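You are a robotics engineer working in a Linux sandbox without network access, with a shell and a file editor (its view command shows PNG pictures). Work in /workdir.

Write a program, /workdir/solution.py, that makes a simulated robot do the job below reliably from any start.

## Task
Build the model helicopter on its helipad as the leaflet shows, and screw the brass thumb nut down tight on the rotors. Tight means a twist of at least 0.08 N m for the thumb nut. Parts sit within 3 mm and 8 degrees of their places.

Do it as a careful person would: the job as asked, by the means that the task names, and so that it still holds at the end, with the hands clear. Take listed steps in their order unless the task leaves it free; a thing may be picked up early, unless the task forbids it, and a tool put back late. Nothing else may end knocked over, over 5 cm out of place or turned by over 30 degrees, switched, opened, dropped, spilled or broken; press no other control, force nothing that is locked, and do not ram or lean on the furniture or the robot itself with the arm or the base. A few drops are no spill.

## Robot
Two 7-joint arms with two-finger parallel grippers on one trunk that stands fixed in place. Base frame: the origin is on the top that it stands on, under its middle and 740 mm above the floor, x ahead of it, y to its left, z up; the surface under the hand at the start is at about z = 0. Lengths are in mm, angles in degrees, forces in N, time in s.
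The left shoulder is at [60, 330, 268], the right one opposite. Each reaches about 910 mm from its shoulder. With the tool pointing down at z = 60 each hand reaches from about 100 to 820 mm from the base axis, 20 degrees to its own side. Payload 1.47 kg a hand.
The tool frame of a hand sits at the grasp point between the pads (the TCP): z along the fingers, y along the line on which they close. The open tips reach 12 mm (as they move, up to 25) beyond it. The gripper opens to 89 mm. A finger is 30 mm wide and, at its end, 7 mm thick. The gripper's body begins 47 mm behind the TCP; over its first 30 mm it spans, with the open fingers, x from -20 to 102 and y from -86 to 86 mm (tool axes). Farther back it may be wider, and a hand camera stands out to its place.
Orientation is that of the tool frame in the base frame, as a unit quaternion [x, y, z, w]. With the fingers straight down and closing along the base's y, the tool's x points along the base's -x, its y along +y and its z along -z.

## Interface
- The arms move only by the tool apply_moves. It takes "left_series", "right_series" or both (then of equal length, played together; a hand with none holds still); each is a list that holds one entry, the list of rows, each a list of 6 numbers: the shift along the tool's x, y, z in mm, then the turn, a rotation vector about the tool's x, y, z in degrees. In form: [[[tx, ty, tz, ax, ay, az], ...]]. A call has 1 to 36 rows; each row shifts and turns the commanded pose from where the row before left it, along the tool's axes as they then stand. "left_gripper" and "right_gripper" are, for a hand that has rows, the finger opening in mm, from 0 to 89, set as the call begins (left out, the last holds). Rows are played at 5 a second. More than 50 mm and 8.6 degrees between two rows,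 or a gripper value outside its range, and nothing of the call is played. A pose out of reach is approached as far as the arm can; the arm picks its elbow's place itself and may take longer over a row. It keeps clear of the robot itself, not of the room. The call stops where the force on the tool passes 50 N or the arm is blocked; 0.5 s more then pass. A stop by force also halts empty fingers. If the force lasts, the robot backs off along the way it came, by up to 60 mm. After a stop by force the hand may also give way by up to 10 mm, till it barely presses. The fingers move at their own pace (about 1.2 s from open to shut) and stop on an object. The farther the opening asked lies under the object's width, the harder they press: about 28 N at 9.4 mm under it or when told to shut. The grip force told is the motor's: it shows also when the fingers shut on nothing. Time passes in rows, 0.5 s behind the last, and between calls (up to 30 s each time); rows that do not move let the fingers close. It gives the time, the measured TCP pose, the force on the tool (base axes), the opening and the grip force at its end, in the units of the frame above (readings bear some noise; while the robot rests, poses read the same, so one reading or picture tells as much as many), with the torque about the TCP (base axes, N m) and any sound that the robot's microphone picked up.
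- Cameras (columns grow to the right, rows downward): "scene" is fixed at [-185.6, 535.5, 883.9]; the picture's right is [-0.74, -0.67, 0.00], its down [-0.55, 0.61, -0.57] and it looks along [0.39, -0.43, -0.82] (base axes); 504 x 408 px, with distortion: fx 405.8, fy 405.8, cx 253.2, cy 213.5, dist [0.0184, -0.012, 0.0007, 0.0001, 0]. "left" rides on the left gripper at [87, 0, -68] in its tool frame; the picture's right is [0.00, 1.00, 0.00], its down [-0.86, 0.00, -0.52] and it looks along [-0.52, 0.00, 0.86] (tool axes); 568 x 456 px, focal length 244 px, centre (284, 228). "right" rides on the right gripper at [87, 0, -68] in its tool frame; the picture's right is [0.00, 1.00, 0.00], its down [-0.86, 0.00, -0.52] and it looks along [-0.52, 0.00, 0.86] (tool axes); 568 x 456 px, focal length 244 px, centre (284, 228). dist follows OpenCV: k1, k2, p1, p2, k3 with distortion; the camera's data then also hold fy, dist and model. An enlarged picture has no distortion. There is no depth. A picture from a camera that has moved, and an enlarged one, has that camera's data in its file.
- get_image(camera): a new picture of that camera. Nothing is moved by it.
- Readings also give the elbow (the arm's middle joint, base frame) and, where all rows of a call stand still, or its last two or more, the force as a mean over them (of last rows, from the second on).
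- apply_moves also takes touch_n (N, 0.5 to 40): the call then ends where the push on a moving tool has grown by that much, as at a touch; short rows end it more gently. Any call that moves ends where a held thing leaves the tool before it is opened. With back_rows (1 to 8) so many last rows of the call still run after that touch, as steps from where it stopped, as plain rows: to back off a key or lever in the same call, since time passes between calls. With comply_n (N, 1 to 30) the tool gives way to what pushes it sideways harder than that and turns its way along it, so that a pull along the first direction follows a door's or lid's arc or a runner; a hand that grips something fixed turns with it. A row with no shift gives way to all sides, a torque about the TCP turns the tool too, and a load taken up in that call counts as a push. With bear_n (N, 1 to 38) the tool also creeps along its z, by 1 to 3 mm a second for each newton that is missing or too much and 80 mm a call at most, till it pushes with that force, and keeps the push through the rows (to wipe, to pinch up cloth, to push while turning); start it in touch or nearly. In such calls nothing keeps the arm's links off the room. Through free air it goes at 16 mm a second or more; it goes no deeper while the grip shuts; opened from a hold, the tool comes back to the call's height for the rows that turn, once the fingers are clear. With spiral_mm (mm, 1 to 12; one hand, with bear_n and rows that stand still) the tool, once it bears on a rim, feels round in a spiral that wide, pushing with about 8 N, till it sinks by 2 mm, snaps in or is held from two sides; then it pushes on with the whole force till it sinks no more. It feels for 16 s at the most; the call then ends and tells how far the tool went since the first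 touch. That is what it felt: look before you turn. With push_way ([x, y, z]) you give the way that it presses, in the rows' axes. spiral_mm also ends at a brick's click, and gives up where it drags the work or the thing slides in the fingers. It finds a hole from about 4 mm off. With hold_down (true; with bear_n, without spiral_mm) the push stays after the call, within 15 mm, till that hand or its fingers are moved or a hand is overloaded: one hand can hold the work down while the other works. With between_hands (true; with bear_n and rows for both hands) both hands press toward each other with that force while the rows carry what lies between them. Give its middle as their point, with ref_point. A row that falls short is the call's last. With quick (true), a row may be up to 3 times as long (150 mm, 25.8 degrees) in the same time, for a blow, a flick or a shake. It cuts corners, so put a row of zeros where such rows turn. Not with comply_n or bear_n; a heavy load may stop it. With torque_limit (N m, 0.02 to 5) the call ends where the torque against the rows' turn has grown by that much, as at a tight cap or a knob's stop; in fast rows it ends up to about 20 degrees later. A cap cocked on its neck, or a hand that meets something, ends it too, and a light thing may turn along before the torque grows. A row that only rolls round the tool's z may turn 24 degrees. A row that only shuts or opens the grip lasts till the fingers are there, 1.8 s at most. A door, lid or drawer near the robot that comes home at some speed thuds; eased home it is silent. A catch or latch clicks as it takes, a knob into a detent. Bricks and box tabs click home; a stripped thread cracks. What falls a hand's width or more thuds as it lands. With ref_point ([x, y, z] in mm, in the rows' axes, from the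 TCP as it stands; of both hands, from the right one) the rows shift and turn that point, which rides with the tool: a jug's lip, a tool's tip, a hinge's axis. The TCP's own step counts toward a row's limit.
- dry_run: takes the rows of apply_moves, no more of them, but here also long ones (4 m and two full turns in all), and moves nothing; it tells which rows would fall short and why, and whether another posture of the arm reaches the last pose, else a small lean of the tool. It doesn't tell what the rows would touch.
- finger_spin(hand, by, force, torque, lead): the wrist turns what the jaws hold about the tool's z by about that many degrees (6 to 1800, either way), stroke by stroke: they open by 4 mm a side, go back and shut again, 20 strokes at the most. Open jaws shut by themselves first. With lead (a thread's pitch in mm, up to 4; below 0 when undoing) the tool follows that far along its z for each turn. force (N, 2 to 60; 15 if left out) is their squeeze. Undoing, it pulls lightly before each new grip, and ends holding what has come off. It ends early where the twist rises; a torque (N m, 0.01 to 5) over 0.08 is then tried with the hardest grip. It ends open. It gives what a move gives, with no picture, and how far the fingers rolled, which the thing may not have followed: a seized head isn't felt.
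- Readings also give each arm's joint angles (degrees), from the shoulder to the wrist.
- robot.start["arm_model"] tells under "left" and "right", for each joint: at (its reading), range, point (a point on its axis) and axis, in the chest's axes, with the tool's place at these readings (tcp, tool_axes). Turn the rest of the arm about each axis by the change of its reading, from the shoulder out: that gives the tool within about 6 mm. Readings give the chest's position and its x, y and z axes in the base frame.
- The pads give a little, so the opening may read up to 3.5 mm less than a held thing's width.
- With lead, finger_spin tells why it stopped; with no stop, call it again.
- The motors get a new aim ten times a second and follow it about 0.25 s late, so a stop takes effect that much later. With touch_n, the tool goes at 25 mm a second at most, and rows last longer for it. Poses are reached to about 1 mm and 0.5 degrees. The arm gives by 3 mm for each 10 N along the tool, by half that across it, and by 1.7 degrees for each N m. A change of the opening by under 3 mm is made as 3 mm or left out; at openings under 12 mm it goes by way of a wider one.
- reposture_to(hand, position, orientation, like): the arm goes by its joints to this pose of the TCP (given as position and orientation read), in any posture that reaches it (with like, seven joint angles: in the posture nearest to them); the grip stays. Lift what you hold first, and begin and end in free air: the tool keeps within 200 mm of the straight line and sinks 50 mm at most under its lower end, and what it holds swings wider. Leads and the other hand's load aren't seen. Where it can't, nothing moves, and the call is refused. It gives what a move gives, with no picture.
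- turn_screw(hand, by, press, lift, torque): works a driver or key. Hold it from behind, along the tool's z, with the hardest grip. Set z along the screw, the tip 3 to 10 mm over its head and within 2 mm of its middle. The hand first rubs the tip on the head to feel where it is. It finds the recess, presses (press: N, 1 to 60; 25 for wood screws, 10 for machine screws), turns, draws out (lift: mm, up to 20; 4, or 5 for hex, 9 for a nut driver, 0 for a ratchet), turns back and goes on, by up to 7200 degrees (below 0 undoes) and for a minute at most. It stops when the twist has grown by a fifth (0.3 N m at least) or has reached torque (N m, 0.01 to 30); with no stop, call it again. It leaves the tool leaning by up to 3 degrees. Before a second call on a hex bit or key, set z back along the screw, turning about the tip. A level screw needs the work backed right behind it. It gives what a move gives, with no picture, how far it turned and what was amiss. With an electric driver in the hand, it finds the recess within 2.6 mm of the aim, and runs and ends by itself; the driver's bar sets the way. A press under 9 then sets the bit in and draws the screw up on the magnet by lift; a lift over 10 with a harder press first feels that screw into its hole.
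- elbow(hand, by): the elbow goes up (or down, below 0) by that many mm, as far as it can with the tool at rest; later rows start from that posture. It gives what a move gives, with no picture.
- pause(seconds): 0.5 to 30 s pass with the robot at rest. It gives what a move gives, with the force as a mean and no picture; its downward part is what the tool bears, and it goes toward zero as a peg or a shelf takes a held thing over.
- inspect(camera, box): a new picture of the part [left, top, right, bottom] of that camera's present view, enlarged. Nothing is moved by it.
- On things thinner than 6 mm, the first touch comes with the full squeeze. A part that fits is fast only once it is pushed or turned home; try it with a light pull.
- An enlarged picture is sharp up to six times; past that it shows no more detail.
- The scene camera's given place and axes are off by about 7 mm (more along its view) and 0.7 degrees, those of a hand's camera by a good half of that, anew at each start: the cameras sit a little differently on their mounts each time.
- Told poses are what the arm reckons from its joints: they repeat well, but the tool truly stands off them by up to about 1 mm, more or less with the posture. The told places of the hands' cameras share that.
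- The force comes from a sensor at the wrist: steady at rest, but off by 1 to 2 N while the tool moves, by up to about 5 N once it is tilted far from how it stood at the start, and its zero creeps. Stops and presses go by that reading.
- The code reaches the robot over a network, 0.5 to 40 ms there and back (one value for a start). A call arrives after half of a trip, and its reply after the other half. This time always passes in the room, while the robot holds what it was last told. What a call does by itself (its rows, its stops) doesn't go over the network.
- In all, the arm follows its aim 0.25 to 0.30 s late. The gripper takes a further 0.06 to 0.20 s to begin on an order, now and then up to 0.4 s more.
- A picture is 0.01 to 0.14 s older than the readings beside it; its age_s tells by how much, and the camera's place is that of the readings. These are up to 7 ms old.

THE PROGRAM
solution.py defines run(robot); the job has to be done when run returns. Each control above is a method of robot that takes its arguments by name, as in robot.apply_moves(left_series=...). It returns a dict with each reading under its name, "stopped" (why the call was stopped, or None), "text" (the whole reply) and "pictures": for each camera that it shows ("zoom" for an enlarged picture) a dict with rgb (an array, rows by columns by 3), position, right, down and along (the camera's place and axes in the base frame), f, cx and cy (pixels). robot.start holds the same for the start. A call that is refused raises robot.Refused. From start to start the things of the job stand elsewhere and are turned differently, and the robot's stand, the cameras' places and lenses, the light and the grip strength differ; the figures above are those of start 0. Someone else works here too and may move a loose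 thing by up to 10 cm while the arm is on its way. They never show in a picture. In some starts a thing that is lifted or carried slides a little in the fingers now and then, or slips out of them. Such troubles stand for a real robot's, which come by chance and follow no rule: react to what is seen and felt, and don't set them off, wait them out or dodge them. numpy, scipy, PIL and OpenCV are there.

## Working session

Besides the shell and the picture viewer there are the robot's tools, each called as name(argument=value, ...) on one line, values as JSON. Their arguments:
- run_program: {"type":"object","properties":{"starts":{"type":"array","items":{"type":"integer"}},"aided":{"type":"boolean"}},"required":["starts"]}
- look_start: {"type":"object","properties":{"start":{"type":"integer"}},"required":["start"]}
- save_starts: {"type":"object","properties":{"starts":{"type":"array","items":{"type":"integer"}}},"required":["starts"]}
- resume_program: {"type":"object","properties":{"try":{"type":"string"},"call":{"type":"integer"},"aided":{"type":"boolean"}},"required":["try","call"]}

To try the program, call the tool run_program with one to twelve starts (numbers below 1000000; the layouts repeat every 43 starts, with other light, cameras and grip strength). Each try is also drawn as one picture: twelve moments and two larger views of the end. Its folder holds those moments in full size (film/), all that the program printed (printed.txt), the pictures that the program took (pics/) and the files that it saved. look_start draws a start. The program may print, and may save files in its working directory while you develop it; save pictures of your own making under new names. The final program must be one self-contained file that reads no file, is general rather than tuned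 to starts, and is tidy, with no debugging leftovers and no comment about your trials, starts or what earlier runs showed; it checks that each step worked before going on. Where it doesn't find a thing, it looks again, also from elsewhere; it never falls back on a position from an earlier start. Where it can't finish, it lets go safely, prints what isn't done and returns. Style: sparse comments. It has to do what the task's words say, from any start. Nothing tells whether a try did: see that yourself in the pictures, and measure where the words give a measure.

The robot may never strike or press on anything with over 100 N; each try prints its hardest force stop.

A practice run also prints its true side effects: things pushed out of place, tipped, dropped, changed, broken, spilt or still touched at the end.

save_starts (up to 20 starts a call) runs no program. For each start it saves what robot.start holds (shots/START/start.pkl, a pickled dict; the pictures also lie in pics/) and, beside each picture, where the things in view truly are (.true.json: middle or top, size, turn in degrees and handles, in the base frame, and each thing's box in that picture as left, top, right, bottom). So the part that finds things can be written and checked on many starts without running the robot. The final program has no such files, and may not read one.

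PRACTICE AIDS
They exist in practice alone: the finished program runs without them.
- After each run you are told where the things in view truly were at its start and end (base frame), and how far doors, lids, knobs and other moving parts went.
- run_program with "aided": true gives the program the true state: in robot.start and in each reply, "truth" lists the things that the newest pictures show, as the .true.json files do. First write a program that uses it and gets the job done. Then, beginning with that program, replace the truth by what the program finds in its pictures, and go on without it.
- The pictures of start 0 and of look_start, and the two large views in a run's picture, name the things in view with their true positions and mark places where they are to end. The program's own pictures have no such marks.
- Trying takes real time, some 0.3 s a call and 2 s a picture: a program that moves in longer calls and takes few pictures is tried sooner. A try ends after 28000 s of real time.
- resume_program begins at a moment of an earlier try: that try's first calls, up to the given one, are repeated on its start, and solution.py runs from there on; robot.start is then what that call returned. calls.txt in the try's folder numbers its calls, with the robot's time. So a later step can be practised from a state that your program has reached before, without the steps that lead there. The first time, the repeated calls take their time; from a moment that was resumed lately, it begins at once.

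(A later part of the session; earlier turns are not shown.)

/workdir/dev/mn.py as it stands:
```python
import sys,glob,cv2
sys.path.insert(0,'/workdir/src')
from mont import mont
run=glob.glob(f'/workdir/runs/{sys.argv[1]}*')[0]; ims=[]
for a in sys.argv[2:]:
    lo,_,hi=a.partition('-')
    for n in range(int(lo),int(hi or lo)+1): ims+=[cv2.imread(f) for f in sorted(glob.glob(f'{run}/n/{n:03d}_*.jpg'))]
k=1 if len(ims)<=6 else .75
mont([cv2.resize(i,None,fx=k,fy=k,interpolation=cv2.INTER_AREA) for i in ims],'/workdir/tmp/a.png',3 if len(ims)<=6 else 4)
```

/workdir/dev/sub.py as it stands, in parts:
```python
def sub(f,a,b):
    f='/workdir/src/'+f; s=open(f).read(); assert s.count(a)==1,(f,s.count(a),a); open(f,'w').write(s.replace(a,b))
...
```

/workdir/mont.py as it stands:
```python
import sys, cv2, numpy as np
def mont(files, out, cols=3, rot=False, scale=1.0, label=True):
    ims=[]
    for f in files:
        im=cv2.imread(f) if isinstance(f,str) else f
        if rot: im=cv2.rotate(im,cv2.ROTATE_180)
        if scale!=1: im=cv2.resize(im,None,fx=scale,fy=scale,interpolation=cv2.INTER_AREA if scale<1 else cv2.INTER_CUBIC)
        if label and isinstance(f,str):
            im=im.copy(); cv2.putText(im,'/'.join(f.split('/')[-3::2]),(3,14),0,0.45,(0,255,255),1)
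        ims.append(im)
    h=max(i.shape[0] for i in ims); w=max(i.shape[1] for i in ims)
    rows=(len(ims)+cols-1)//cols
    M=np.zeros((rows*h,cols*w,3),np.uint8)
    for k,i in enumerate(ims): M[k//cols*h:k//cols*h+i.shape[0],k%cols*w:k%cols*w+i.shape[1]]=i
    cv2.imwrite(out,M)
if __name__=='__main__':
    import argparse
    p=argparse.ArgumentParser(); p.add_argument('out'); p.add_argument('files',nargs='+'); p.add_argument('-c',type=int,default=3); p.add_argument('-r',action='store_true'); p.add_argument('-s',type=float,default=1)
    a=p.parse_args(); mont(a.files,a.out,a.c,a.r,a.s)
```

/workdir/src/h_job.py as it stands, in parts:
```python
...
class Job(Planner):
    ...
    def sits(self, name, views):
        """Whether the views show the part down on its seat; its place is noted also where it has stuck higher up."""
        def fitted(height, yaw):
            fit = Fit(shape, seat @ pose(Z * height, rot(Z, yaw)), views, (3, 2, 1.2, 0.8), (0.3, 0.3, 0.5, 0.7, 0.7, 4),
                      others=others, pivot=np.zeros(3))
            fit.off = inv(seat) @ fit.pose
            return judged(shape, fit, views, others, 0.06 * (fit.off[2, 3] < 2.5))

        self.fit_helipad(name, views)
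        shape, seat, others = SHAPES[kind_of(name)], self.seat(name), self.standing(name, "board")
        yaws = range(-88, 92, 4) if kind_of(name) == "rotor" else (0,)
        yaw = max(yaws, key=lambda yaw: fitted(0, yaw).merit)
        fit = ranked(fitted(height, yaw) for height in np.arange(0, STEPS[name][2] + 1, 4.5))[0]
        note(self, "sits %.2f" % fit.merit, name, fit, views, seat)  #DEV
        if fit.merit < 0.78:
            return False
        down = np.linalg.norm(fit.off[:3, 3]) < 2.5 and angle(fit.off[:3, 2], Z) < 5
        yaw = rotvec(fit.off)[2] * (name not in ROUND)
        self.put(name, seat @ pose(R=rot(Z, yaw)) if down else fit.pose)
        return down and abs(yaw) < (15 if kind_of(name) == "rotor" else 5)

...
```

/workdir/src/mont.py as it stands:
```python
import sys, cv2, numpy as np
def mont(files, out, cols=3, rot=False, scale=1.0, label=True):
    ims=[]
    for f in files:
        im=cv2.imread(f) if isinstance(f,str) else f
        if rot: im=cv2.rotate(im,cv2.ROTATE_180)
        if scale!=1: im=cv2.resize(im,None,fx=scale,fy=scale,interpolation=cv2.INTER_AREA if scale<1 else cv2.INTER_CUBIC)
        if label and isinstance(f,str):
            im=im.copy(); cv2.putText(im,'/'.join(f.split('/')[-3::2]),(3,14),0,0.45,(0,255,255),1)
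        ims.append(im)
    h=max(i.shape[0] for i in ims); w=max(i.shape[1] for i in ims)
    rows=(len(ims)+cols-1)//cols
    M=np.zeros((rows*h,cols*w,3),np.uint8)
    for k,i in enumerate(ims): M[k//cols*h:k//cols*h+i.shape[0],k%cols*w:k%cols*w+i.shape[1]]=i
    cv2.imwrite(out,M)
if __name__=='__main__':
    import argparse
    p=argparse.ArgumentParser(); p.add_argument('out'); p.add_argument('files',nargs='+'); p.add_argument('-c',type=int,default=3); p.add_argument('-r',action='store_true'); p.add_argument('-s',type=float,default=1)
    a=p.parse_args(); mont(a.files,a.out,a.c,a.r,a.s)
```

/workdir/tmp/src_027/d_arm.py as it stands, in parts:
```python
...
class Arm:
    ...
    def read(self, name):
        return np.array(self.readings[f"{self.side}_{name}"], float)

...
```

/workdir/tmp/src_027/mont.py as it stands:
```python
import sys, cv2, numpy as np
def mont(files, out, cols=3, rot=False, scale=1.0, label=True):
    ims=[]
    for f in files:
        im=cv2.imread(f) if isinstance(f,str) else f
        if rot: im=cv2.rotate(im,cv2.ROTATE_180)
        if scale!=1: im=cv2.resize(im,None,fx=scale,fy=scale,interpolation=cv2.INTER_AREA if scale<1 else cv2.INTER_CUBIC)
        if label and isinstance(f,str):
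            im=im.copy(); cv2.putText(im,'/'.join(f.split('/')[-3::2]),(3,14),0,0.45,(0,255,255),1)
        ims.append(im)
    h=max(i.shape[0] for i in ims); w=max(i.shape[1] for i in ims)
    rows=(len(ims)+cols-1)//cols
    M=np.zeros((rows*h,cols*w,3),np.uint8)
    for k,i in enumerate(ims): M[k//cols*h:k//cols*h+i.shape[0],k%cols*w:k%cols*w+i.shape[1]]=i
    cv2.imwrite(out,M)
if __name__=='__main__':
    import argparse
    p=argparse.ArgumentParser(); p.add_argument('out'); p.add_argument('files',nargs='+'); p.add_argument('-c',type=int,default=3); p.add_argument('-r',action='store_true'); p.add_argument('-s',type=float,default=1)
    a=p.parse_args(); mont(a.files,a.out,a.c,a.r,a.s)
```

```bash
cd /workdir && cat src/g_plan.py dev/debug.py mk.sh dev/sub.py dev/res.py
```

```text
from f_find import *

# In the leaflet's order: each part's support, its seat on that, and how far the pins or the mast reach into it.
STEPS = {"gear": ("helipad", (50, 0, 18), 17), "cabin": ("helipad", (53, 0, 33), 9), "boom": ("cabin", (-102, 0, 24), 9),
         "canopy": ("cabin", (47, 0, 16), 9), "cowl": ("cabin", (-7, 0, 42), 68), "fin": ("boom", (-54.5, 0, 15), 9),
         "rotor": ("cabin", (-3, 0, 58), 52), "spacer": ("cabin", (-3, 0, 72), 38),
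         "second rotor": ("cabin", (-3, 0, 84), 26), "nut": ("cabin", (-3, 0, 104.4), 5.6)}

# A grip closes along an axis on a patch that is given by its middle and half sizes.
Grip = collections.namedtuple("Grip", "axis middle half width cost")
GRIPS = {"gear": [Grip(X, (0, 0, 11), (0, 9, 4), 54, 0), Grip(Y, (0, 0, 3.5), (12, 0, 1), 56, 20)]
         + [Grip(Y, (x, y, 3.5), (4, 0, 1), 6, 45) for x in (-37, 37) for y in (-25, 25)],
         "cabin": [Grip(Y, (18, 0, 31), (10, 0, 9), 44, 0), Grip(Y, (-24, 0, 31), (10, 0, 9), 44, 5),
                   Grip(X, (-3, 0, 38), (0, 12, 3), 64, 40)],
         "boom": [Grip(Y, (46, 0, 8), (10, 0, 5), 22, 0), Grip(Y, (10, 0, 8), (12, 0, 5), 21, 15),
                  Grip(Z, (8, 0, 7.5), (12, 8, 0), 15, 20), Grip(Z, (-27, 17, 11), (8, 6, 0), 3, 40),
                  Grip(Z, (-27, -17, 11), (8, 6, 0), 3, 40)],
         "canopy": [Grip(Y, (0, 0, 7), (12, 0, 4), 41.5, 0), Grip(X, (0, 0, 7), (0, 8, 4), 34, 0)],
         "fin": [Grip(Y, (3, 0, 7), (11, 0, 4), 14, 0), Grip(Y, (-3, 0, 25), (7, 0, 6), 6, 15),
                 Grip(rot(Y, -10.3) @ X, (2, 0, 10), (0, 3, 7), 29.7, 25)],
         "cowl": [Grip(Y, (0, 0, 10), (12, 0, 5), 34, 0), Grip(X, (0, 0, 10), (0, 9, 5), 52, 8)],
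         "rotor": [Grip(Y, (0, 0, 8), (0, 0, 5), 22, 0), Grip(Z, (0, 0, 7), (7, 7, 0), 14, 10),
                   Grip(Z, (31, 0, 9.5), (10, 5, 0), 3, 30), Grip(Z, (-31, 0, 9.5), (10, 5, 0), 3, 30)],
         "spacer": [Grip(rot(Z, a) @ Y, (0, 0, 7), (0, 0, 4), 16, 0) for a in range(0, 180, 15)],
         "nut": [Grip(rot(Z, a) @ Y, (0, 0, 8.5), (0, 0, 3.5), 25.5, 0) for a in range(0, 180, 15)]}

# pick is the tool's pose in the room, tool its pose on the part once the jaws are shut.
Hold = collections.namedtuple("Hold", "cost grip pick tool")
Plan = collections.namedtuple("Plan", "cost arm hold opening goal")


@functools.lru_cache(maxsize=None)
def hand_corners(width):
    """The outermost points of the hand while it lets go of something."""
    pts = np.vstack([hand_shape(width + more).points for more in (0, 6)])
    return pts[ConvexHull(pts).vertices]


def by_pose(method):
    """Remembers a planner's answers for poses that are much the same."""
    def remembered(self, key, T, *more):
        entry = method, key, *np.round(T[:3, :3] * 40).flat, *np.round(T[:3, 3] / 15)
        if entry not in self.memory:
            self.memory[entry] = method(self, key, T, *more)
        return self.memory[entry]
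    return remembered


class Planner(Bench):
    """Chooses the arm and the hold for a part, and where to set it down if it can't go straight on."""

    def __init__(self, robot):
        super().__init__(robot)
        self.memory, self.spots, self.setbacks = {}, [], []

    def seat(self, name):
        support, place, _ = STEPS[name]
        return self.things[support][1] @ pose(place)

    def hindrances(self, name):
        return self.standing(name, "board") + self.plinths + [TRUNK]

    def holds(self, name, for_seat):
        """The ways in which the jaws can close on the part as it lies with their tips clear of the ground."""
        T, found = self.things[name][1], []
        tips = np.array([(side, 0, depth) for side in (0, -4, 4, -8, 8, -11, 11) for depth in np.arange(-3, 12, 0.75)])
        for grip in (grip for grip in GRIPS[kind_of(name)] if grip.cost <= 40 or not for_seat):
            patch = np.unique(list(itertools.product(*np.linspace(-1, 1, 5) * np.array(grip.half)[:, None])), axis=0)
            corners = tips[:, None] + [(x, y * (grip.width / 2 + t), 0) for x in range(-15, 16, 5) for y in (-1, 1)
                                       for t in (0, 7)]
            down = X if grip.axis[2] > 0.9 else unit(grip.axis * grip.axis[2] - Z)
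            for y, turn, roll in itertools.product((grip.axis, -grip.axis), range(0, 360, 10), (0, -12, 12)):
                z = rot(y, turn) @ down
                if (T[:3, :3] @ z)[2] > -0.5 or for_seat and z[2] > -0.8:
                    continue
                R = np.c_[np.cross(y, z), y, z]
                taken = T[:3, :3] @ R @ rot(X, roll)
                world = apply(T, grip.middle) + corners @ taken.T
                fits = np.min(world[..., 2] - self.ground(world, -2), 1) > 1.3
                if for_seat:
                    fits &= np.min(grip.middle[2] + corners @ R[2], 1) > 1.5
                across = (patch @ R)[None] - tips[:, None]
                cover = np.mean((np.abs(across[..., 0]) < 13) & (across[..., 2] < -0.4), 1)
                cost = grip.cost + 60 * (1 - cover) + np.abs(tips[:, 0]) + 0.3 * tips[:, 2] + 3 * abs(roll)
                cost += 0.012 * angle(taken[:, 2], -Z) ** 2 + 0.35 * angle(taken[:, 1] * (1, 1, 0), taken[:, 1])
                cost += 0.5 * angle(z, -Z) * for_seat
                cost[~fits | (cover < 0.35)] = np.inf
                cheapest = cost.reshape(7, -1).argmin(1) + np.arange(7) * len(tips) // 7
                for k in {*cheapest, *(cheapest - 4)[cheapest % 20 >= 4], *(cheapest - 10)[cheapest % 20 >= 10]}:
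                    if np.isfinite(cost[k]):
                        tcp = tips[k] - Z * fingertip(grip.width)
                        found.append(Hold(cost[k], grip, pose(apply(T, grip.middle) + taken @ tcp, taken),
                                          pose(grip.middle + R @ tcp, R)))
        return sorted(found, key=lambda hold: hold.cost)

    def hover(self, T, way, least, load=None):
        """The pose back along a way from T at which the hand is high enough to travel."""
        lowest = apply(T, hand_shape(20).points)[:, 2].min()
        if load:
            lowest = min(lowest, apply(T @ load[1], load[0].points)[:, 2].min())
        return shifted(T, way * least + Z * max(0, self.floor + 4 - lowest - way[2] * least))

    @by_pose
    def effort(self, arm, T, top):
        """How awkward it is for an arm to come down from the top pose to T; infinite if it can't."""
        q = self.posture(arm, T)
        if q is None or self.posture(arm, top, q) is None:
            return np.inf
        leeway = np.minimum(q - arm.range[:, 0], arm.range[:, 1] - q)
        spare = self.arm_gaps(arm, q, self.other(arm).rest).min()
        far = np.linalg.norm((T[:3, 3] - arm.base)[:2])
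        failed = [inv(T) @ other for by, other in self.setbacks if by is arm]
        cost = 70 * sum(np.linalg.norm(rotvec(D)) < 20 and np.linalg.norm(D[:3, 3]) < 30 for D in failed)
        return cost + 30 * (q[5] < 0) + np.sum(np.maximum(0, 22 - leeway)) + 0.6 * max(0, 40 - spare) + abs(far - 380) / 30

    def opening_for(self, name, hold, top):
        """The cost of the tightness round a part, and how wide to open for it."""
        part, others, width = [self.things[name]], self.hindrances(name), round(hold.grip.width)
        solid, best = part + [TABLE, self.things["board"]], (np.inf, None)
        way = [hold.pick @ pose(-Z * back) for back in (0, 12, 30, 50)] + [top]
        if any(gap(hand_shape(width), shifted(hold.pick, Z * up), others, 2) < 1.5 for up in (0, 35, 70, 105)):
            return best
        for more in (16, 10, 6):
            hand, spare = hand_shape(width + more), 12
            if 1.5 * (16 - more) >= best[0] or gap(hand_shape(width + more, False), hold.pick, solid, 4) < 3.5:
                continue
            for T in way:
                spare = gap(hand, T, others, spare)
                if spare < 1.5 or gap(hand, T, solid, 2) < 1:
                    break
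            else:
                best = min(best, (0.3 * (12 - spare) ** 2 + 1.5 * (16 - more), width + more))
        return best

    def seating_gap(self, name, T, width):
        """The cost of the tightness round the hand when it sets a part on its seat; infinite if it doesn't fit."""
        others = self.obstacles(name)
        spare = gap(hand_shape(round(width) + 9, False), T, others, 12)
        if spare < 3.5 or min(gap(hand_shape(round(width) + more), T, others, 2) for more in (0, 9)) < 0.8:
            return np.inf
        return 1.5 * (12 - spare)

    def seating(self, name, arm, hold):
        """The cheapest of the seat's equal poses for this arm and hold, with its cost."""
        seat, options = self.seat(name), [(np.inf, 0, None)]
        for S in likenesses(kind_of(name)):
            T = seat @ S @ hold.tool
            cost = self.effort(arm, T, shifted(T, seat[:3, 2] * (STEPS[name][2] + 60)))
            if name == "nut" and np.isfinite(cost):
                cost += sum(min(40, self.effort(arm, R, R)) for R in (T @ pose(R=rot(Z, by)) for by in (-60, 60))) / 2
            options.append((cost, len(options), S))
        best = np.inf, None
        for cost, _, S in sorted(options):
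            if cost < best[0]:
                cost += self.seating_gap(name, seat @ S @ hold.tool, hold.grip.width)
                best = min(best, (cost, S), key=lambda option: option[0])
        return best

    def reach(self, poses, opening, without):
        """The handiest arm and pose, out of some poses, for an open hand that comes from above."""
        self.memory, options = {}, []
        for T in poses:
            spare = gap(hand_shape(round(opening)), T, self.obstacles(*without), 12)
            options += [(self.effort(arm, T, shifted(T, Z * 70)) - spare, len(options) + i, arm, T)
                        for i, arm in enumerate(self.arms) if spare > 2]
        if not options or np.isinf(min(options)[0]):
            raise Trouble(f"no hand can get to the {without[0]}")
        return min(options)[2:]

    def free_spots(self, name, count=4):
        """Open places on the board, in easy reach."""
        B, shape = self.things["board"][1], SHAPES[kind_of(name)]
        spots = apply(B, [(x, y, 8) for x in range(-90, 101, 20) for y in range(-330, 331, 20)])
        room = np.min([s.distance(apply(inv(T), spots + 8 * Z)) for s, T in self.standing(name, "board")], 0)
        room = np.minimum(room, np.linalg.norm(spots - apply(B, (95, 257, 8)), axis=1) - 35)
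        merit = np.minimum(room, 90 + shape.radius / 3) - 0.12 * np.abs(spots[:, 1]) - 0.2 * np.abs(spots[:, 0] - 350)
        for _ in range(count):
            spot = spots[merit.argmax()]
            merit[np.linalg.norm(spots - spot, axis=1) < 90] = -np.inf
            yield spot

    def releases(self, name, tool, width):
        """The costs of letting a held part go in each attitude, and the heights at which to do it."""
        balance = Balance(kind_of(name))
        lean = np.degrees(np.arccos(np.clip(balance.ups @ -tool[:3, 2], -1, 1)))
        drop = np.maximum(0, 1.5 - np.min(apply(tool, hand_corners(round(width))) @ balance.ups.T, 0) - balance.depth)
        cost = 0.008 * (lean ** 2 + balance.fall ** 2) + 0.3 * balance.fall + 4 * drop + 4 * np.maximum(0, 13 - balance.margin)
        cost += 1.5 * balance.tilt + 60 * (balance.tilt > 10)
        return np.where((lean < 76) & (drop < 20), cost, np.inf), balance.depth + drop

    def setting_down(self, name, arm, tool, width):
        """The cheapest pose on the board in which this arm can let the part go, with its cost."""
        shape, others, best = SHAPES[kind_of(name)], self.hindrances(name), (np.inf, None)
        costs, heights = self.releases(name, tool, width)
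        for k in np.argsort(costs)[:2]:
            cost, P = costs[k], pose(Z * heights[k], swing(Balance(kind_of(name)).ups[k], Z))
            ahead = (P @ tool)[:3, 0] + 2 * (P @ tool)[:3, 2]
            P = pose(R=rot(Z, -np.degrees(np.arctan2(ahead[1], ahead[0])))) @ P
            for (rank, spot), yaw in itertools.product(enumerate(self.spots), range(0, 360, 30)):
                goal = pose(spot, rot(Z, yaw)) @ P
                T = goal @ tool
                total = cost + 4 * rank
                if total < best[0]:
                    total += self.effort(arm, T, self.hover(T, -T[:3, 2], 30))
                if total < best[0] and self.clearance(shape, goal, -15) > -0.5 and gap(shape, goal, others, 30) > 25:
                    spare = min(gap(hand_shape(round(width) + 10), T @ pose(-Z * back), others, 20) for back in (0, 30))
                    if spare > 10 and total + 20 - spare < best[0]:
                        best = total + 20 - spare, goal
        return best

    def plan(self, name, for_seat):
        """The best way to take a part to its seat, or else to a free place; None if there is none."""
        self.memory, self.spots = {}, list(self.free_spots(name))
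        holds = self.holds(name, for_seat)
        ahead = [0 if for_seat else self.releases(name, hold.tool, hold.grip.width)[0].min() for hold in holds]
        best, complete = Plan(np.inf, *[None] * 4), 0
        for least, hold in sorted(zip(ahead, holds), key=lambda pair: pair[0] + pair[1].cost):
            if least + hold.cost + 8 >= best.cost or complete > 40:
                break
            top = self.hover(hold.pick, -hold.pick[:3, 2], 50)
            efforts = {arm: self.effort(arm, hold.pick, top) for arm in self.arms}
            if least + hold.cost + min(efforts.values()) >= best.cost:
                continue
            tightness, opening = self.opening_for(name, hold, top)
            for arm, effort in efforts.items():
                cost = hold.cost + tightness + effort
                if least + cost < best.cost:
                    more, goal = (self.seating(name, arm, hold) if for_seat else
                                  self.setting_down(name, arm, hold.tool, hold.grip.width))
                    complete += goal is not None
                    if cost + more < best.cost:
                        best = Plan(cost + more, arm, hold, opening, goal)
        return best if best.arm else None
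import pickle, os, time
np.set_printoptions(precision=1, suppress=True, linewidth=200)
LOG = open("log.txt", "w"); NOTES = [0]
def say(*a): print(*a, file=LOG, flush=True)
def overlay(v, items, others=()):
    im = np.ascontiguousarray((255*(v.rgb[:, :, ::-1]/255.)**.65).astype(np.uint8))
    for (sh, T), col in zip(items, [(255, 0, 255), (0, 255, 255)]):
        k, _ = sh.seen_edges(apply(inv(T), v.eye)); p = apply(T, sh.at[k]); p = p[v.clear(p, others)]
        for u in v.project(p): cv2.circle(im, tuple(int(x) for x in np.round(u*8)), 6, col, -1, cv2.LINE_AA, 3)
    return im
def note(job, tag, name, fit, views, before=None, arm=None):
    NOTES[0] += 1; n = NOTES[0]
    sh = SHAPES[kind_of(name)] if isinstance(name, str) else name; label = name if isinstance(name, str) else ""
    s = f"#{n} {tag} {label}"
    if fit is not None:
        s += f" s{fit.support:.2f} c{getattr(fit,'tint',0):.2f} n{fit.seen:.0f}"
        if len(fit.supports) > 1: s += f" {np.round(fit.supports, 2).tolist()}"
        if before is not None:
            A = hand_axes(arm.tool) if arm else np.eye(3); piv = apply(inv(before), apply(arm.tool, 20*Z)) if arm else sh.middle if label else on_helipad("cowl")
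            s += f" d{(apply(fit.pose, piv)-apply(before, piv))@A} r{rotvec(fit.pose[:3,:3]@before[:3,:3].T)@A}"
        else: s += f" at {apply(fit.pose, sh.middle)} tilt {angle(fit.pose[:3,2], Z):.0f}"
    say(s)
    os.makedirs("n", exist_ok=True)
    for i, v in enumerate(views):
        im = overlay(v, [(sh, fit.pose)] if fit is not None else [])
        cv2.putText(im, f"{n} {tag} {label}", (4, 18), 0, .6, (0, 255, 255), 2); cv2.imwrite(f"n/{n:03d}_{i}.jpg", im)
    key = lambda shape: next((k for k, x in SHAPES.items() if x is shape), None)
    vs = [dict(png=cv2.imencode(".png", v.rgb)[1], f=v.f, c=v.centre, told=v.told, camera=v.camera,
               blockers=[(key(b) or next(w for w in range(90) if hand_shape(w) is b), T) for b, T in v.blockers]) for v in views]
    pickle.dump(dict(tag=tag, name=label, pose=None if fit is None else fit.pose, before=before, views=vs, built=list(job.built),
                     things={k: T for k, (_, T) in job.things.items()}, tool=arm and arm.tool, wall=job.wall), open(f"n/{n:03d}.pkl", "wb"))
def desc(pl, name, p, seat):
    h = p.hold; T = (pl.seat(name)@p.goal if seat else p.goal)@h.tool; tip = h.tool[:3, :3].T@(apply(h.tool, [0, 0, fingertip(h.grip.width)])-h.grip.middle)
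    return f"{'seat' if seat else 'ASIDE'} {p.arm.side[0]} c{p.cost:.0f}/{h.cost:.0f} w{h.grip.width:.0f}+{p.opening-round(h.grip.width)} lean {angle(h.pick[:3,2],-Z):.0f}>{angle(T[:3,2],-Z):.0f} s{tip[0]:.0f} d{tip[2]:.1f} at {pl.things[name][1][:3,3]}"
def checkpoint(job):
    state = dict(things={k: T for k, (_, T) in job.things.items()}, mounts=[a.mount for a in job.arms], clock=job.arms[0].readings["clock"],
                 **{k: getattr(job, k) for k in ("built", "doubtful", "surveys", "wall", "floor", "play", "leads", "merits", "anchor")})
    pickle.dump(state, open(f"cp_{job.built[-1].replace(' ', '_')}.pkl", "wb"))
    say("checkpoint", job.built[-1], state["clock"], "cpu %.0f" % time.process_time())
def restore(job):
    if job.arms[0].readings["clock"] < 1: return False
    state = pickle.load(open(open("/workdir/dev/resume.txt").read().strip(), "rb"))
    for k, T in state.pop("things").items(): job.put(k, T)
    for a, m in zip(job.arms, state.pop("mounts")): a.mount = m
    job.__dict__.update(state); return True
def report(job):
    seen = {}
    for c in ("scene", "left", "right"):
        for t in job.arms[0].robot.get_image(camera=c).get("truth") or []: seen[t["name"], tuple(t["centre"])] = t
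    pad = next((t for t in seen.values() if t["name"] == "helipad"), None)
    if pad is None: return
    P = job.things["helipad"][1]; out = []
    names = {"landing gear": "gear", "tail boom": "boom", "tail fin": "fin", "engine cowl": "cowl", "rotor spacer": "spacer", "thumb nut": "nut"}
    for t in seen.values():
        k = names.get(t["name"], t["name"]); at = (np.array(t["centre"]) - pad["centre"]) @ P[:3, :3] + SHAPES["helipad"].middle
        if k == "rotor" and at[2] > 111: k = "second rotor"
        if k not in STEPS: continue
        d = at - on_helipad(k) - SHAPES[kind_of(k)].middle + (k == "nut") * 6.4 * Z; yaw = (t["yaw"] - pad["yaw"] + 180) % 360 - 180
        if kind_of(k) in ("gear", "rotor"): yaw = (yaw + 90) % 180 - 90
        out.append(f"{k[-7:]} {np.linalg.norm(d):.1f}/{0 if k in ROUND else yaw:.0f}" + ("/TILT" if abs(t["tilt"] - pad["tilt"]) > 4 else ""))
    say("TRUTH", len(out), "; ".join(out), "clock", job.arms[0].readings["clock"])
#!/bin/sh
cd /workdir
if [ "$1" = final ]; then python build.py src/[a-h]_*.py --final; else python build.py src/[a-g]_*.py dev/debug.py src/h_job.py; fi
python -m py_compile solution.py && rm -rf __pycache__
def sub(f,a,b):
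    f='/workdir/src/'+f; s=open(f).read(); assert s.count(a)==1,(f,s.count(a),a); open(f,'w').write(s.replace(a,b))
def between(f,a,b,new):
    f='/workdir/src/'+f; s=open(f).read(); assert s.count(a)==1,(f,s.count(a),a); i=s.index(a); j=s.index(b,i+1) if b else len(s); open(f,'w').write(s[:i]+new+s[j:])
import sys,pickle,glob
run=glob.glob(f'/workdir/runs/{sys.argv[1]}*')[0]; p=f'{run}/cp_{sys.argv[2]}.pkl'; c=pickle.load(open(p,'rb'))['clock']
open('/workdir/dev/resume.txt','w').write(p)
rows=[l.split() for l in open(run+'/calls.txt') if l[0].isdigit()]
print(run,c,[r[:4] for r in rows if abs(float(r[1])-c)<.3])
```

```bash
cd /workdir && python - <<'E'
import sys; sys.path.insert(0,'dev')
from sub import *
sub('h_job.py',"if fit.merit < 0.78:\n            return False","if fit.merit < 0.87:\n            return False")
s=open('dev/debug.py').read().replace('"wall", "floor"','"wall", "back", "floor"'); open('dev/debug.py','w').write(s)
E
./mk.sh && echo ok
```

```text
ok
```

run_program(starts=[0,8], aided=true)

```text
start 0: the program ran to its end; ended at 717 s after 467 calls; force stops 0; side effects: none; picture: runs/029_start0/film.png
truly, at the start (base frame, mm): helipad middle [203.0, 125.0, 37.0], turned -91.0 degrees; landing gear middle [213.0, 336.0, 16.0], turned 76.0 degrees; cabin middle [189.0, 463.0, 63.0], turned 128.0 degrees; canopy middle [205.0, -138.0, 21.0], turned -66.0 degrees; tail boom middle [357.0, 382.0, 22.0], turned 59.0 degrees; tail fin middle [183.0, -291.0, 14.0], turned 79.0 degrees; engine cowl middle [264.0, -84.0, 16.0], turned 87.0 degrees; rotor middle [328.0, 106.0, 15.0], turned -108.0 degrees; rotor middle [314.0, -235.0, 15.0], turned 0.0 degrees; rotor spacer middle [296.0, 251.0, 14.0], turned 71.0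 degrees; thumb nut middle [268.0, -154.0, 15.0], turned 39.0 degrees; helicopter leaflet middle [536.0, 74.0, 133.0], turned -89.0 degrees; helicopter project board middle [271.0, 123.0, 6.0], turned -91.0 degrees
truly, at the end (base frame, mm): helipad middle [203.0, 125.0, 37.0], turned -91.0 degrees; landing gear middle [202.0, 74.0, 34.0], turned -91.0 degrees; cabin middle [202.0, 72.0, 96.0], turned -90.0 degrees; canopy middle [202.0, 25.0, 70.0], turned -90.0 degrees; tail boom middle [204.0, 173.0, 77.0], turned -92.0 degrees; tail fin middle [205.0, 228.0, 97.0], turned -91.0 degrees; engine cowl middle [202.0, 79.0, 91.0], turned -90.0 degrees; rotor middle [202.0, 74.0, 106.0], turned -90.0 degrees; rotor middle [202.0, 74.0, 132.0], turned 90.0 degrees; rotor spacer middle [202.0, 74.0, 119.0], turned -5.0 degrees; thumb nut middle [202.0, 75.0, 146.0], turned -46.0 degrees
the right hand was held up: stopped in row 3 (right hand): the held thing left the tool; the commanded pose is; trying again
The helicopter is built and its nut is tight.

start 8: the program ran to its end; ended at 1129 s after 563 calls; force stops 0; side effects: none; picture: runs/029_start8/film.png
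truly, at the start (base frame, mm): helipad middle [223.0, -38.0, 37.0], turned -91.0 degrees; landing gear middle [149.0, 245.0, 15.0], turned 159.0 degrees; cabin middle [274.0, 264.0, 63.0], turned -91.0 degrees; canopy middle [188.0, -431.0, 18.0], turned 5.0 degrees; tail boom middle [395.0, 242.0, 21.0], turned 169.0 degrees; tail fin middle [298.0, -446.0, 17.0], turned -99.0 degrees; engine cowl middle [282.0, -280.0, 16.0], turned 64.0 degrees; rotor middle [399.0, -31.0, 15.0], turned 88.0 degrees; rotor middle [354.0, -279.0, 15.0], turned -91.0 degrees; rotor spacer middle [405.0, 118.0, 14.0], turned 32.0 degrees; thumb nut middle [391.0, -317.0, 15.0], turned 5.0 degrees; helicopter leaflet middle [555.0, -28.0, 133.0], turned -91.0 degrees; helicopter project board middle [291.0, -38.0, 6.0], turned -91.0 degrees
truly, at the end (base frame, mm): helipad middle [223.0, -38.0, 37.0], turned -91.0 degrees; landing gear middle [149.0, 245.0, 15.0], turned 159.0 degrees; cabin middle [274.0, 264.0, 63.0], turned -91.0 degrees; canopy middle [188.0, -431.0, 18.0], turned 5.0 degrees; tail boom middle [395.0, 242.0, 21.0], turned 169.0 degrees; tail fin middle [298.0, -446.0, 17.0], turned -99.0 degrees; engine cowl middle [282.0, -280.0, 16.0], turned 64.0 degrees; rotor middle [399.0, -31.0, 15.0], turned 88.0 degrees; rotor middle [354.0, -279.0, 15.0], turned -91.0 degrees; rotor spacer middle [405.0, 118.0, 14.0], turned 32.0 degrees; thumb nut middle [391.0, -317.0, 15.0], turned 5.0 degrees
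the gear isn't where it was; trying again
the gear isn't where it was; trying again
the gear isn't where it was; trying again
the gear isn't where it was; trying again
the gear isn't where it was; trying again
the gear isn't where it was; trying again
the gear isn't where it was; trying again
the gear isn't where it was; trying again
the gear isn't where it was; trying again
the gear isn't where it was; trying again
the gear isn't where it was; trying again
the gear isn't where it was; trying again
the gear isn't where it was; trying again
the gear isn't where it was; trying again
the gear isn't where it was; trying again
the gear isn't where it was; trying again
the gear isn't where it was; trying again
the gear isn't where it was; trying again
the gear isn't where it was; trying again
the gear isn't where it was; trying again
Not finished: the gear could not be got right. Still to do: gear, cabin, boom, canopy, cowl, fin, rotor, spacer, second rotor, nut, tightening the nut.
```

```bash
cd /workdir && head -30 runs/029_start8/log.txt | cut -c1-200; echo; grep -E "^!!|TRUTH|skew|tail|fingers rolled|sits|^==" runs/029_start0/log.txt | cut -c1-220; python dev/mn.py 029_start8 1-6
```

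```text
{'rotor': 1.08, 'second rotor': 1.07, 'cabin': 1.06, 'boom': 1.14, 'gear': 0.93, 'cowl': 1.08, 'canopy': 1.06, 'fin': 1.05, 'nut': 1.15, 'spacer': 1.06} [221.9 -37.    7.3] [-0.1  0.4 57.3]
checkpoint helipad 58.2 cpu 18
#1 examine gear s0.81 c0.56 n879 [0.79, 0.84] at [147.7 245.9  15. ] tilt 9
== gear ASIDE r c80/55 w6+16 lean 4>7 s8 d2.2 at [148.9 246.    7.6] 80.8
#2 follow gear s0.73 c0.56 n424 d[-1.5 -1.   0. ] r[0.  0.  0.2]
#3 follow gear s0.42 c0.36 n367 d[-0.9  0.5  0. ] r[ 0.  -0.   0.4]
!! the gear isn't where it was
#4 examine gear s0.80 c0.64 n883 [0.77, 0.84] at [147.5 246.1  15.1] tilt 9
== gear ASIDE r c80/55 w6+16 lean 4>7 s8 d2.2 at [148.7 246.1   7.7] 133.8
#5 follow gear s0.74 c0.56 n424 d[-1.2 -1.2  0. ] r[0.  0.  0.2]
#6 follow gear s0.43 c0.38 n366 d[-1.   0.7  0. ] r[ 0.  -0.   0.4]
!! the gear isn't where it was
#7 examine gear s0.81 c0.58 n882 [0.77, 0.84] at [147.5 246.2  14.9] tilt 9
== gear ASIDE r c80/55 w6+16 lean 4>7 s8 d2.2 at [148.7 246.2   7.5] 185.8
#8 follow gear s0.73 c0.56 n423 d[-1.3 -1.1  0. ] r[0.  0.  0.2]
#9 follow gear s0.46 c0.39 n366 d[-0.7  0.3  0. ] r[ 0.  -0.   0.3]
!! the gear isn't where it was
#10 examine gear s0.81 c0.63 n882 [0.77, 0.84] at [147.6 246.1  14.9] tilt 9
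== gear ASIDE r c80/55 w6+16 lean 4>7 s8 d2.2 at [148.7 246.1   7.5] 236.9
#11 follow gear s0.72 c0.56 n424 d[-1.2 -1.2  0. ] r[0.  0.  0.2]
#12 follow gear s0.41 c0.38 n366 d[-1.2  0.6  0. ] r[ 0.  -0.   0.4]
!! the gear isn't where it was
#13 examine gear s0.81 c0.60 n880 [0.77, 0.85] at [147.8 246.2  14.9] tilt 9
== gear ASIDE r c80/55 w6+16 lean 4>7 s8 d2.2 at [148.9 246.2   7.5] 288.5
#14 follow gear s0.72 c0.57 n423 d[-1.6 -1.3  0. ] r[0.  0.  0.2]
#15 follow gear s0.43 c0.36 n365 d[-0.9  0.6  0. ] r[ 0.  -0.   0.3]
!! the gear isn't where it was
#16 examine gear s0.81 c0.58 n883 [0.77, 0.84] at [147.7 246.   14.8] tilt 9
== gear ASIDE r c80/55 w6+16 lean 4>7 s8 d2.2 at [148.8 246.    7.4] 340.9
#17 follow gear s0.71 c0.55 n423 d[-1.4 -0.9  0. ] r[0.  0.  0.2]

== gear seat r c13/1 w54+16 lean 0>0 s0 d4.5 at [213.3 335.2   8. ] 55.2
!! the right hand was held up: stopped in row 3 (right hand): the held thing left the tool; the commanded pose is now the measured one
#7 sits 0.42 gear s0.09 c0.87 n845 [0.1, 0.09] d[ 0.  -0.2  0. ] r[ 0.2  0.  -1.3]
== gear seat r c37/20 w56+16 lean 0>0 s0 d1.5 at [220.2  99.8  25.7] 114.6
#17 sits 1.05 gear s0.77 c0.76 n413 d[-0.1 -0.1  0.3] r[0.1 0.  0.1]
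== cabin seat l c53/10 w44+16 lean 10>10 s-0 d11.2 at [189.7 462.9   8. ] 144.9
#26 sits 1.13 cabin s0.81 c0.88 n377 d[ 0.5 -0.3  0.7] r[ 0.1  0.3 -0.1]
== boom seat l c39/19 w22+16 lean 8>10 s-0 d3.8 at [357.1 381.9  11.2] 202.0
#36 sits 1.29 boom s0.96 c0.89 n261 d[-0.3  0.2  1.1] r[ 0.4 -0.1  0.1]
== canopy seat l c12/1 w42+16 lean 0>0 s0 d4.5 at [ 203.4 -139.8    8. ] 230.2
#45 sits 1.03 canopy s0.77 c0.66 n220 d[ 0.1 -0.7  0.4] r[1.1 0.  0.3]
== cowl seat r c13/2 w34+16 lean 0>0 s0 d6.0 at [262.5 -85.1   8. ] 253.6
#54 sits 1.09 cowl s0.87 c0.52 n157 d[ 0.4  0.  -0.2] r[0.4 0.4 0.1]
== fin ASIDE l c144/61 w14+16 lean 16>58 s4 d6.0 at [ 186.3 -275.8   10.8] 297.3
== fin seat r c10/1 w14+16 lean 0>0 s0 d4.5 at [355.6 -12.2   8. ] 350.4
#71 sits 1.16 fin s0.86 c0.80 n150 d[ 0.  -0.1  0.1] r[0.3 0.1 0.4]
tail 0.2
== rotor seat l c7/2 w22+16 lean 0>0 s0 d6.0 at [327.8 105.3   8. ] 382.6
#83 sits 1.15 rotor s0.87 c0.76 n303 d[ 0.3 -0.3 -0.1] r[0.2 0.2 0. ]
== spacer seat r c11/1 w16+16 lean 0>0 s0 d4.5 at [295.6 249.8   8. ] 423.3
#92 sits 1.07 spacer s0.81 c0.69 n142 d[ 0.5 -0.1  0. ] r[ 0.3  0.6 -0.3]
== second rotor seat l c13/2 w22+16 lean 0>0 s0 d6.0 at [ 313.5 -235.4    8. ] 457.8
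#104 sits 1.19 second rotor s0.86 c0.90 n293 d[ 0.1 -0.1  0.1] r[ 0.   0.1 -0.3]
== nut seat l c12/1 w26+16 lean 0>0 s0 d4.5 at [ 266.9 -155.6    8. ] 495.8
#113 sits 1.16 nut s0.90 c0.65 n110 d[ 0.4 -0.2 -0.1] r[ 0.3  0.8 -0.7]
#115 sits 1.11 rotor s0.84 c0.89 n405 [0.84, 0.84] d[ 0.1  0.2 26.9] r[ 0.   0.5 -0.3]
#117 sits 1.04 second rotor s0.76 c0.74 n143 [0.79, 0.74] d[0.2 0.  0.1] r[-0.3  0.2 -0.3]
skew [np.float64(-0.3), np.float64(-0.3)]
{'stopped': None, 'clock': 589.7, 'fingers rolled': 720.0, 'strokes': 5} [-0.1  0.2 28.2]
{'stopped': None, 'clock': 640.8, 'fingers rolled': 720.0, 'strokes': 5} [-0.2  0.3 25.8]
{'stopped': 'the twist at the wrist rose to the torque asked for', 'clock': 699.5, 'fingers rolled': 672.0, 'strokes': 6} [ 0.1  1.5 24.8]
#120 sits 1.06 rotor s0.84 c0.75 n344 [0.92, 0.77] d[ 0.1 -0.3 26.2] r[0.3 0.1 1.7]
#122 sits 0.92 second rotor s0.72 c0.68 n590 [0.79, 0.67] d[-0.1 -0.   3.1] r[0.2 0.3 1.6]
skew [np.float64(1.7), np.float64(1.6)]
TRUTH 10 gear 1.0/0; cabin 0.8/1; canopy 1.4/1; boom 1.2/-1; fin 0.7/0; cowl 0.7/1; rotor 1.5/1; d rotor 1.6/1; spacer 1.5/0; nut 0.8/0 clock 716.5
```

View /workdir/tmp/a.png

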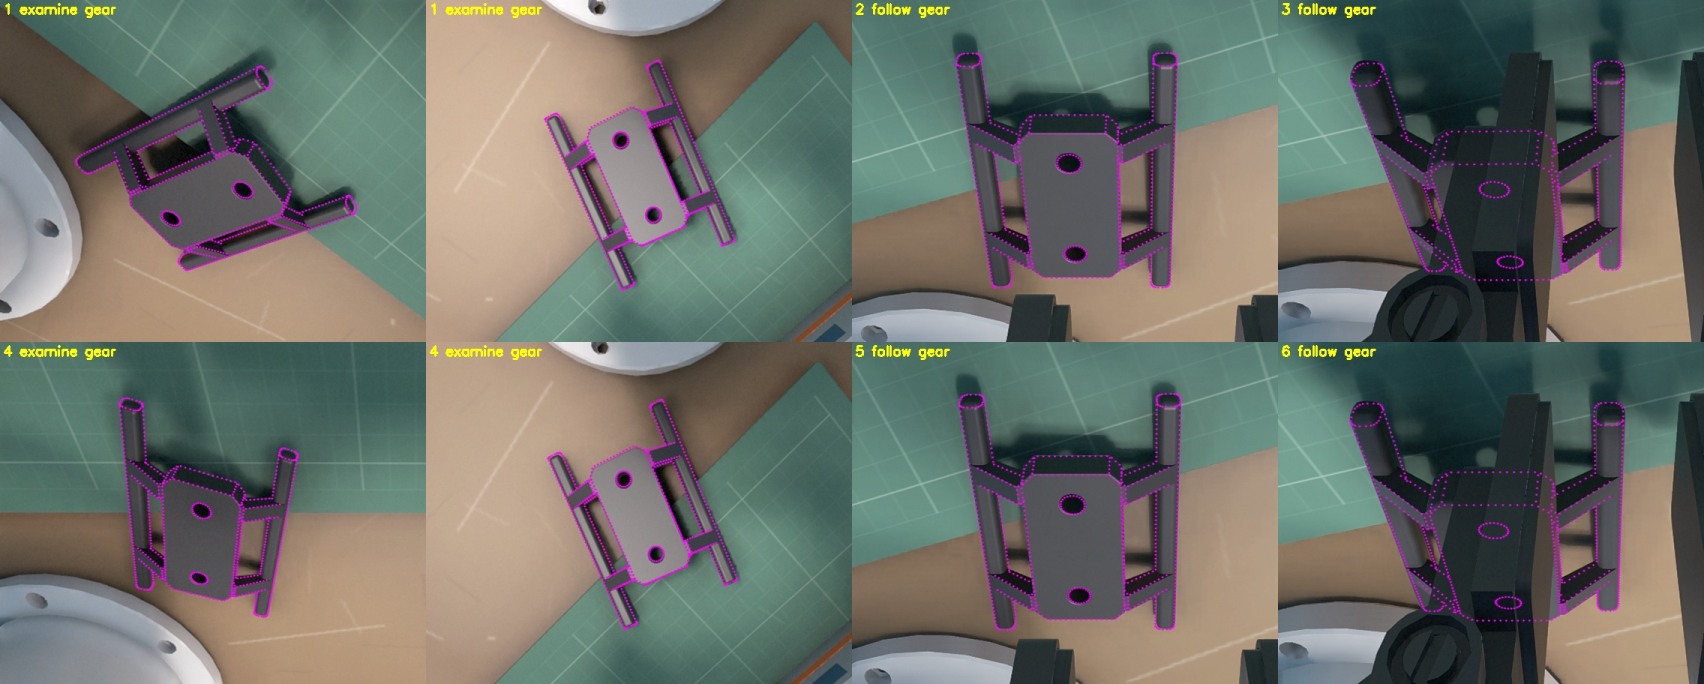

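```bash
cd /workdir && grep -n "blockers\|def hand_shape" tmp/src_027/*.py | cut -c1-170; sed -n '/def hand_shape/,$p' tmp/src_027/b_models.py; cat dev/notes.py; grep -n "def clear" -A14 tmp/src_027/c_vision.py
```

```text
tmp/src_027/b_models.py:123:def hand_shape(opening, fingers=True):
tmp/src_027/c_vision.py:8:    """A picture with its camera; blockers are (shape, pose) pairs of the robot that stand in it."""
tmp/src_027/c_vision.py:10:    def __init__(self, picture, mount=np.eye(4), blockers=()):
tmp/src_027/c_vision.py:13:        self.camera, self.blockers = self.told @ mount, list(blockers)
tmp/src_027/c_vision.py:42:        for shape, T in self.blockers + list(others):
tmp/src_027/f_find.py:101:        for shape, T in self.view.blockers + list(known):
tmp/src_027/h_job.py:225:            view.blockers.append((arm.load[0], arm.tool @ arm.load[1]))
def hand_shape(opening, fingers=True):
    tip, y = fingertip(opening), opening / 2
    solids = [prism(rect(-20, 20, -52, 52), -77, -47, "hand"), prism(rect(-43, 43, -64, 64), -160, -77, "hand"),
              prism(rect(68, 102, -24, 24), -98, -55, "camera")]
    for s in (-1, 1):
        solids += [prism(rect(-15, 15, s * y, s * (y + 7)), tip - 48, tip, "finger"),
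                   prism(rect(-13, 13, s * (y + 7), s * (y + 27)), tip - 48, tip - 13, "hand",
                         rect(-13, 13, s * (y + 7), s * (y + 13))),
                   prism(rect(-19, 19, s * 10, s * max(50, y + 42)), -77, tip - 46, "hand",
                         rect(-19, 19, s * (y + 3), s * (y + 36)))]
    return Shape([s for s in solids if fingers or s.colour != "finger"], step=6)
import sys; sys.path[:0]=['/workdir/dev','/workdir/src']
import pickle,glob,time
from h_job import *
import h_job,fake
from mont import mont
np.set_printoptions(precision=2,suppress=True,linewidth=200)
_src=open('/workdir/dev/debug.py').read(); exec(_src[_src.index('def overlay'):_src.index('def note')]); exec(_src[_src.index('def desc'):_src.index('def checkpoint')])
h_job.say=print; h_job.note=lambda *a,**k:0; h_job.desc=desc
def rundir(run): return (glob.glob(f'/workdir/runs/{run}')+glob.glob(f'/workdir/runs/{run}*'))[0]
def unview(d):
    v=View(dict(rgb=cv2.imdecode(d['png'],1),f=d['f'],cx=d['c'][0]+.5,cy=d['c'][1]+.5,position=d['told'][:3,3],right=d['told'][:3,0],down=d['told'][:3,1],along=d['told'][:3,2]))
    v.camera=d['camera']; v.blockers=[(SHAPES[b] if isinstance(b,str) else hand_shape(b),T) for b,T in d['blockers']]; return v
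def load(run,n,start=0):
    d=pickle.load(open(rundir(run)+f'/n/{n:03d}.pkl','rb')); j=Job(fake.Rb(start)); j.wall=d['wall']; j.built=d['built']; j.play=.5
    for k,T in d['things'].items(): j.put(k,T)
    j.anchor=j.things['helipad'][1]; j.back=j.things['board'][1][0,3]+385
    if 'cabin' in j.built: j.floor=62
    for a in j.arms: a.swing(a.rest)
    return j,d,[unview(v) for v in d['views']]
def find(run,pat):
    import re
    return [int(l.split()[0][1:]) for l in open(rundir(run)+'/log.txt') if l[0]=='#' and re.search(pat,l)]
38:    def clear(self, pts, others=()):
39-        """Whether each point lies in the picture with nothing in front of it."""
40-        u = self.project(pts)
41-        ok = np.all((u > 4) & (u < self.size - 5), 1)
42-        for shape, T in self.blockers + list(others):
43-            k = np.flatnonzero(ok)
44-            eye, local = apply(inv(T), self.eye), apply(inv(T), pts[k])
45-            near = np.linalg.norm(np.cross(unit(local - eye), shape.middle - eye), axis=1) < shape.radius + 1
46-            if near.any() and shape.distance(eye[None])[0] > 1:
47-                ok[k[near]] = ~shape.hides(local[near], eye, 0.3)
48-        return ok
49-
50-
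51-def sample(image, pixels):
52-    pixels = pixels.astype(np.float32)
```

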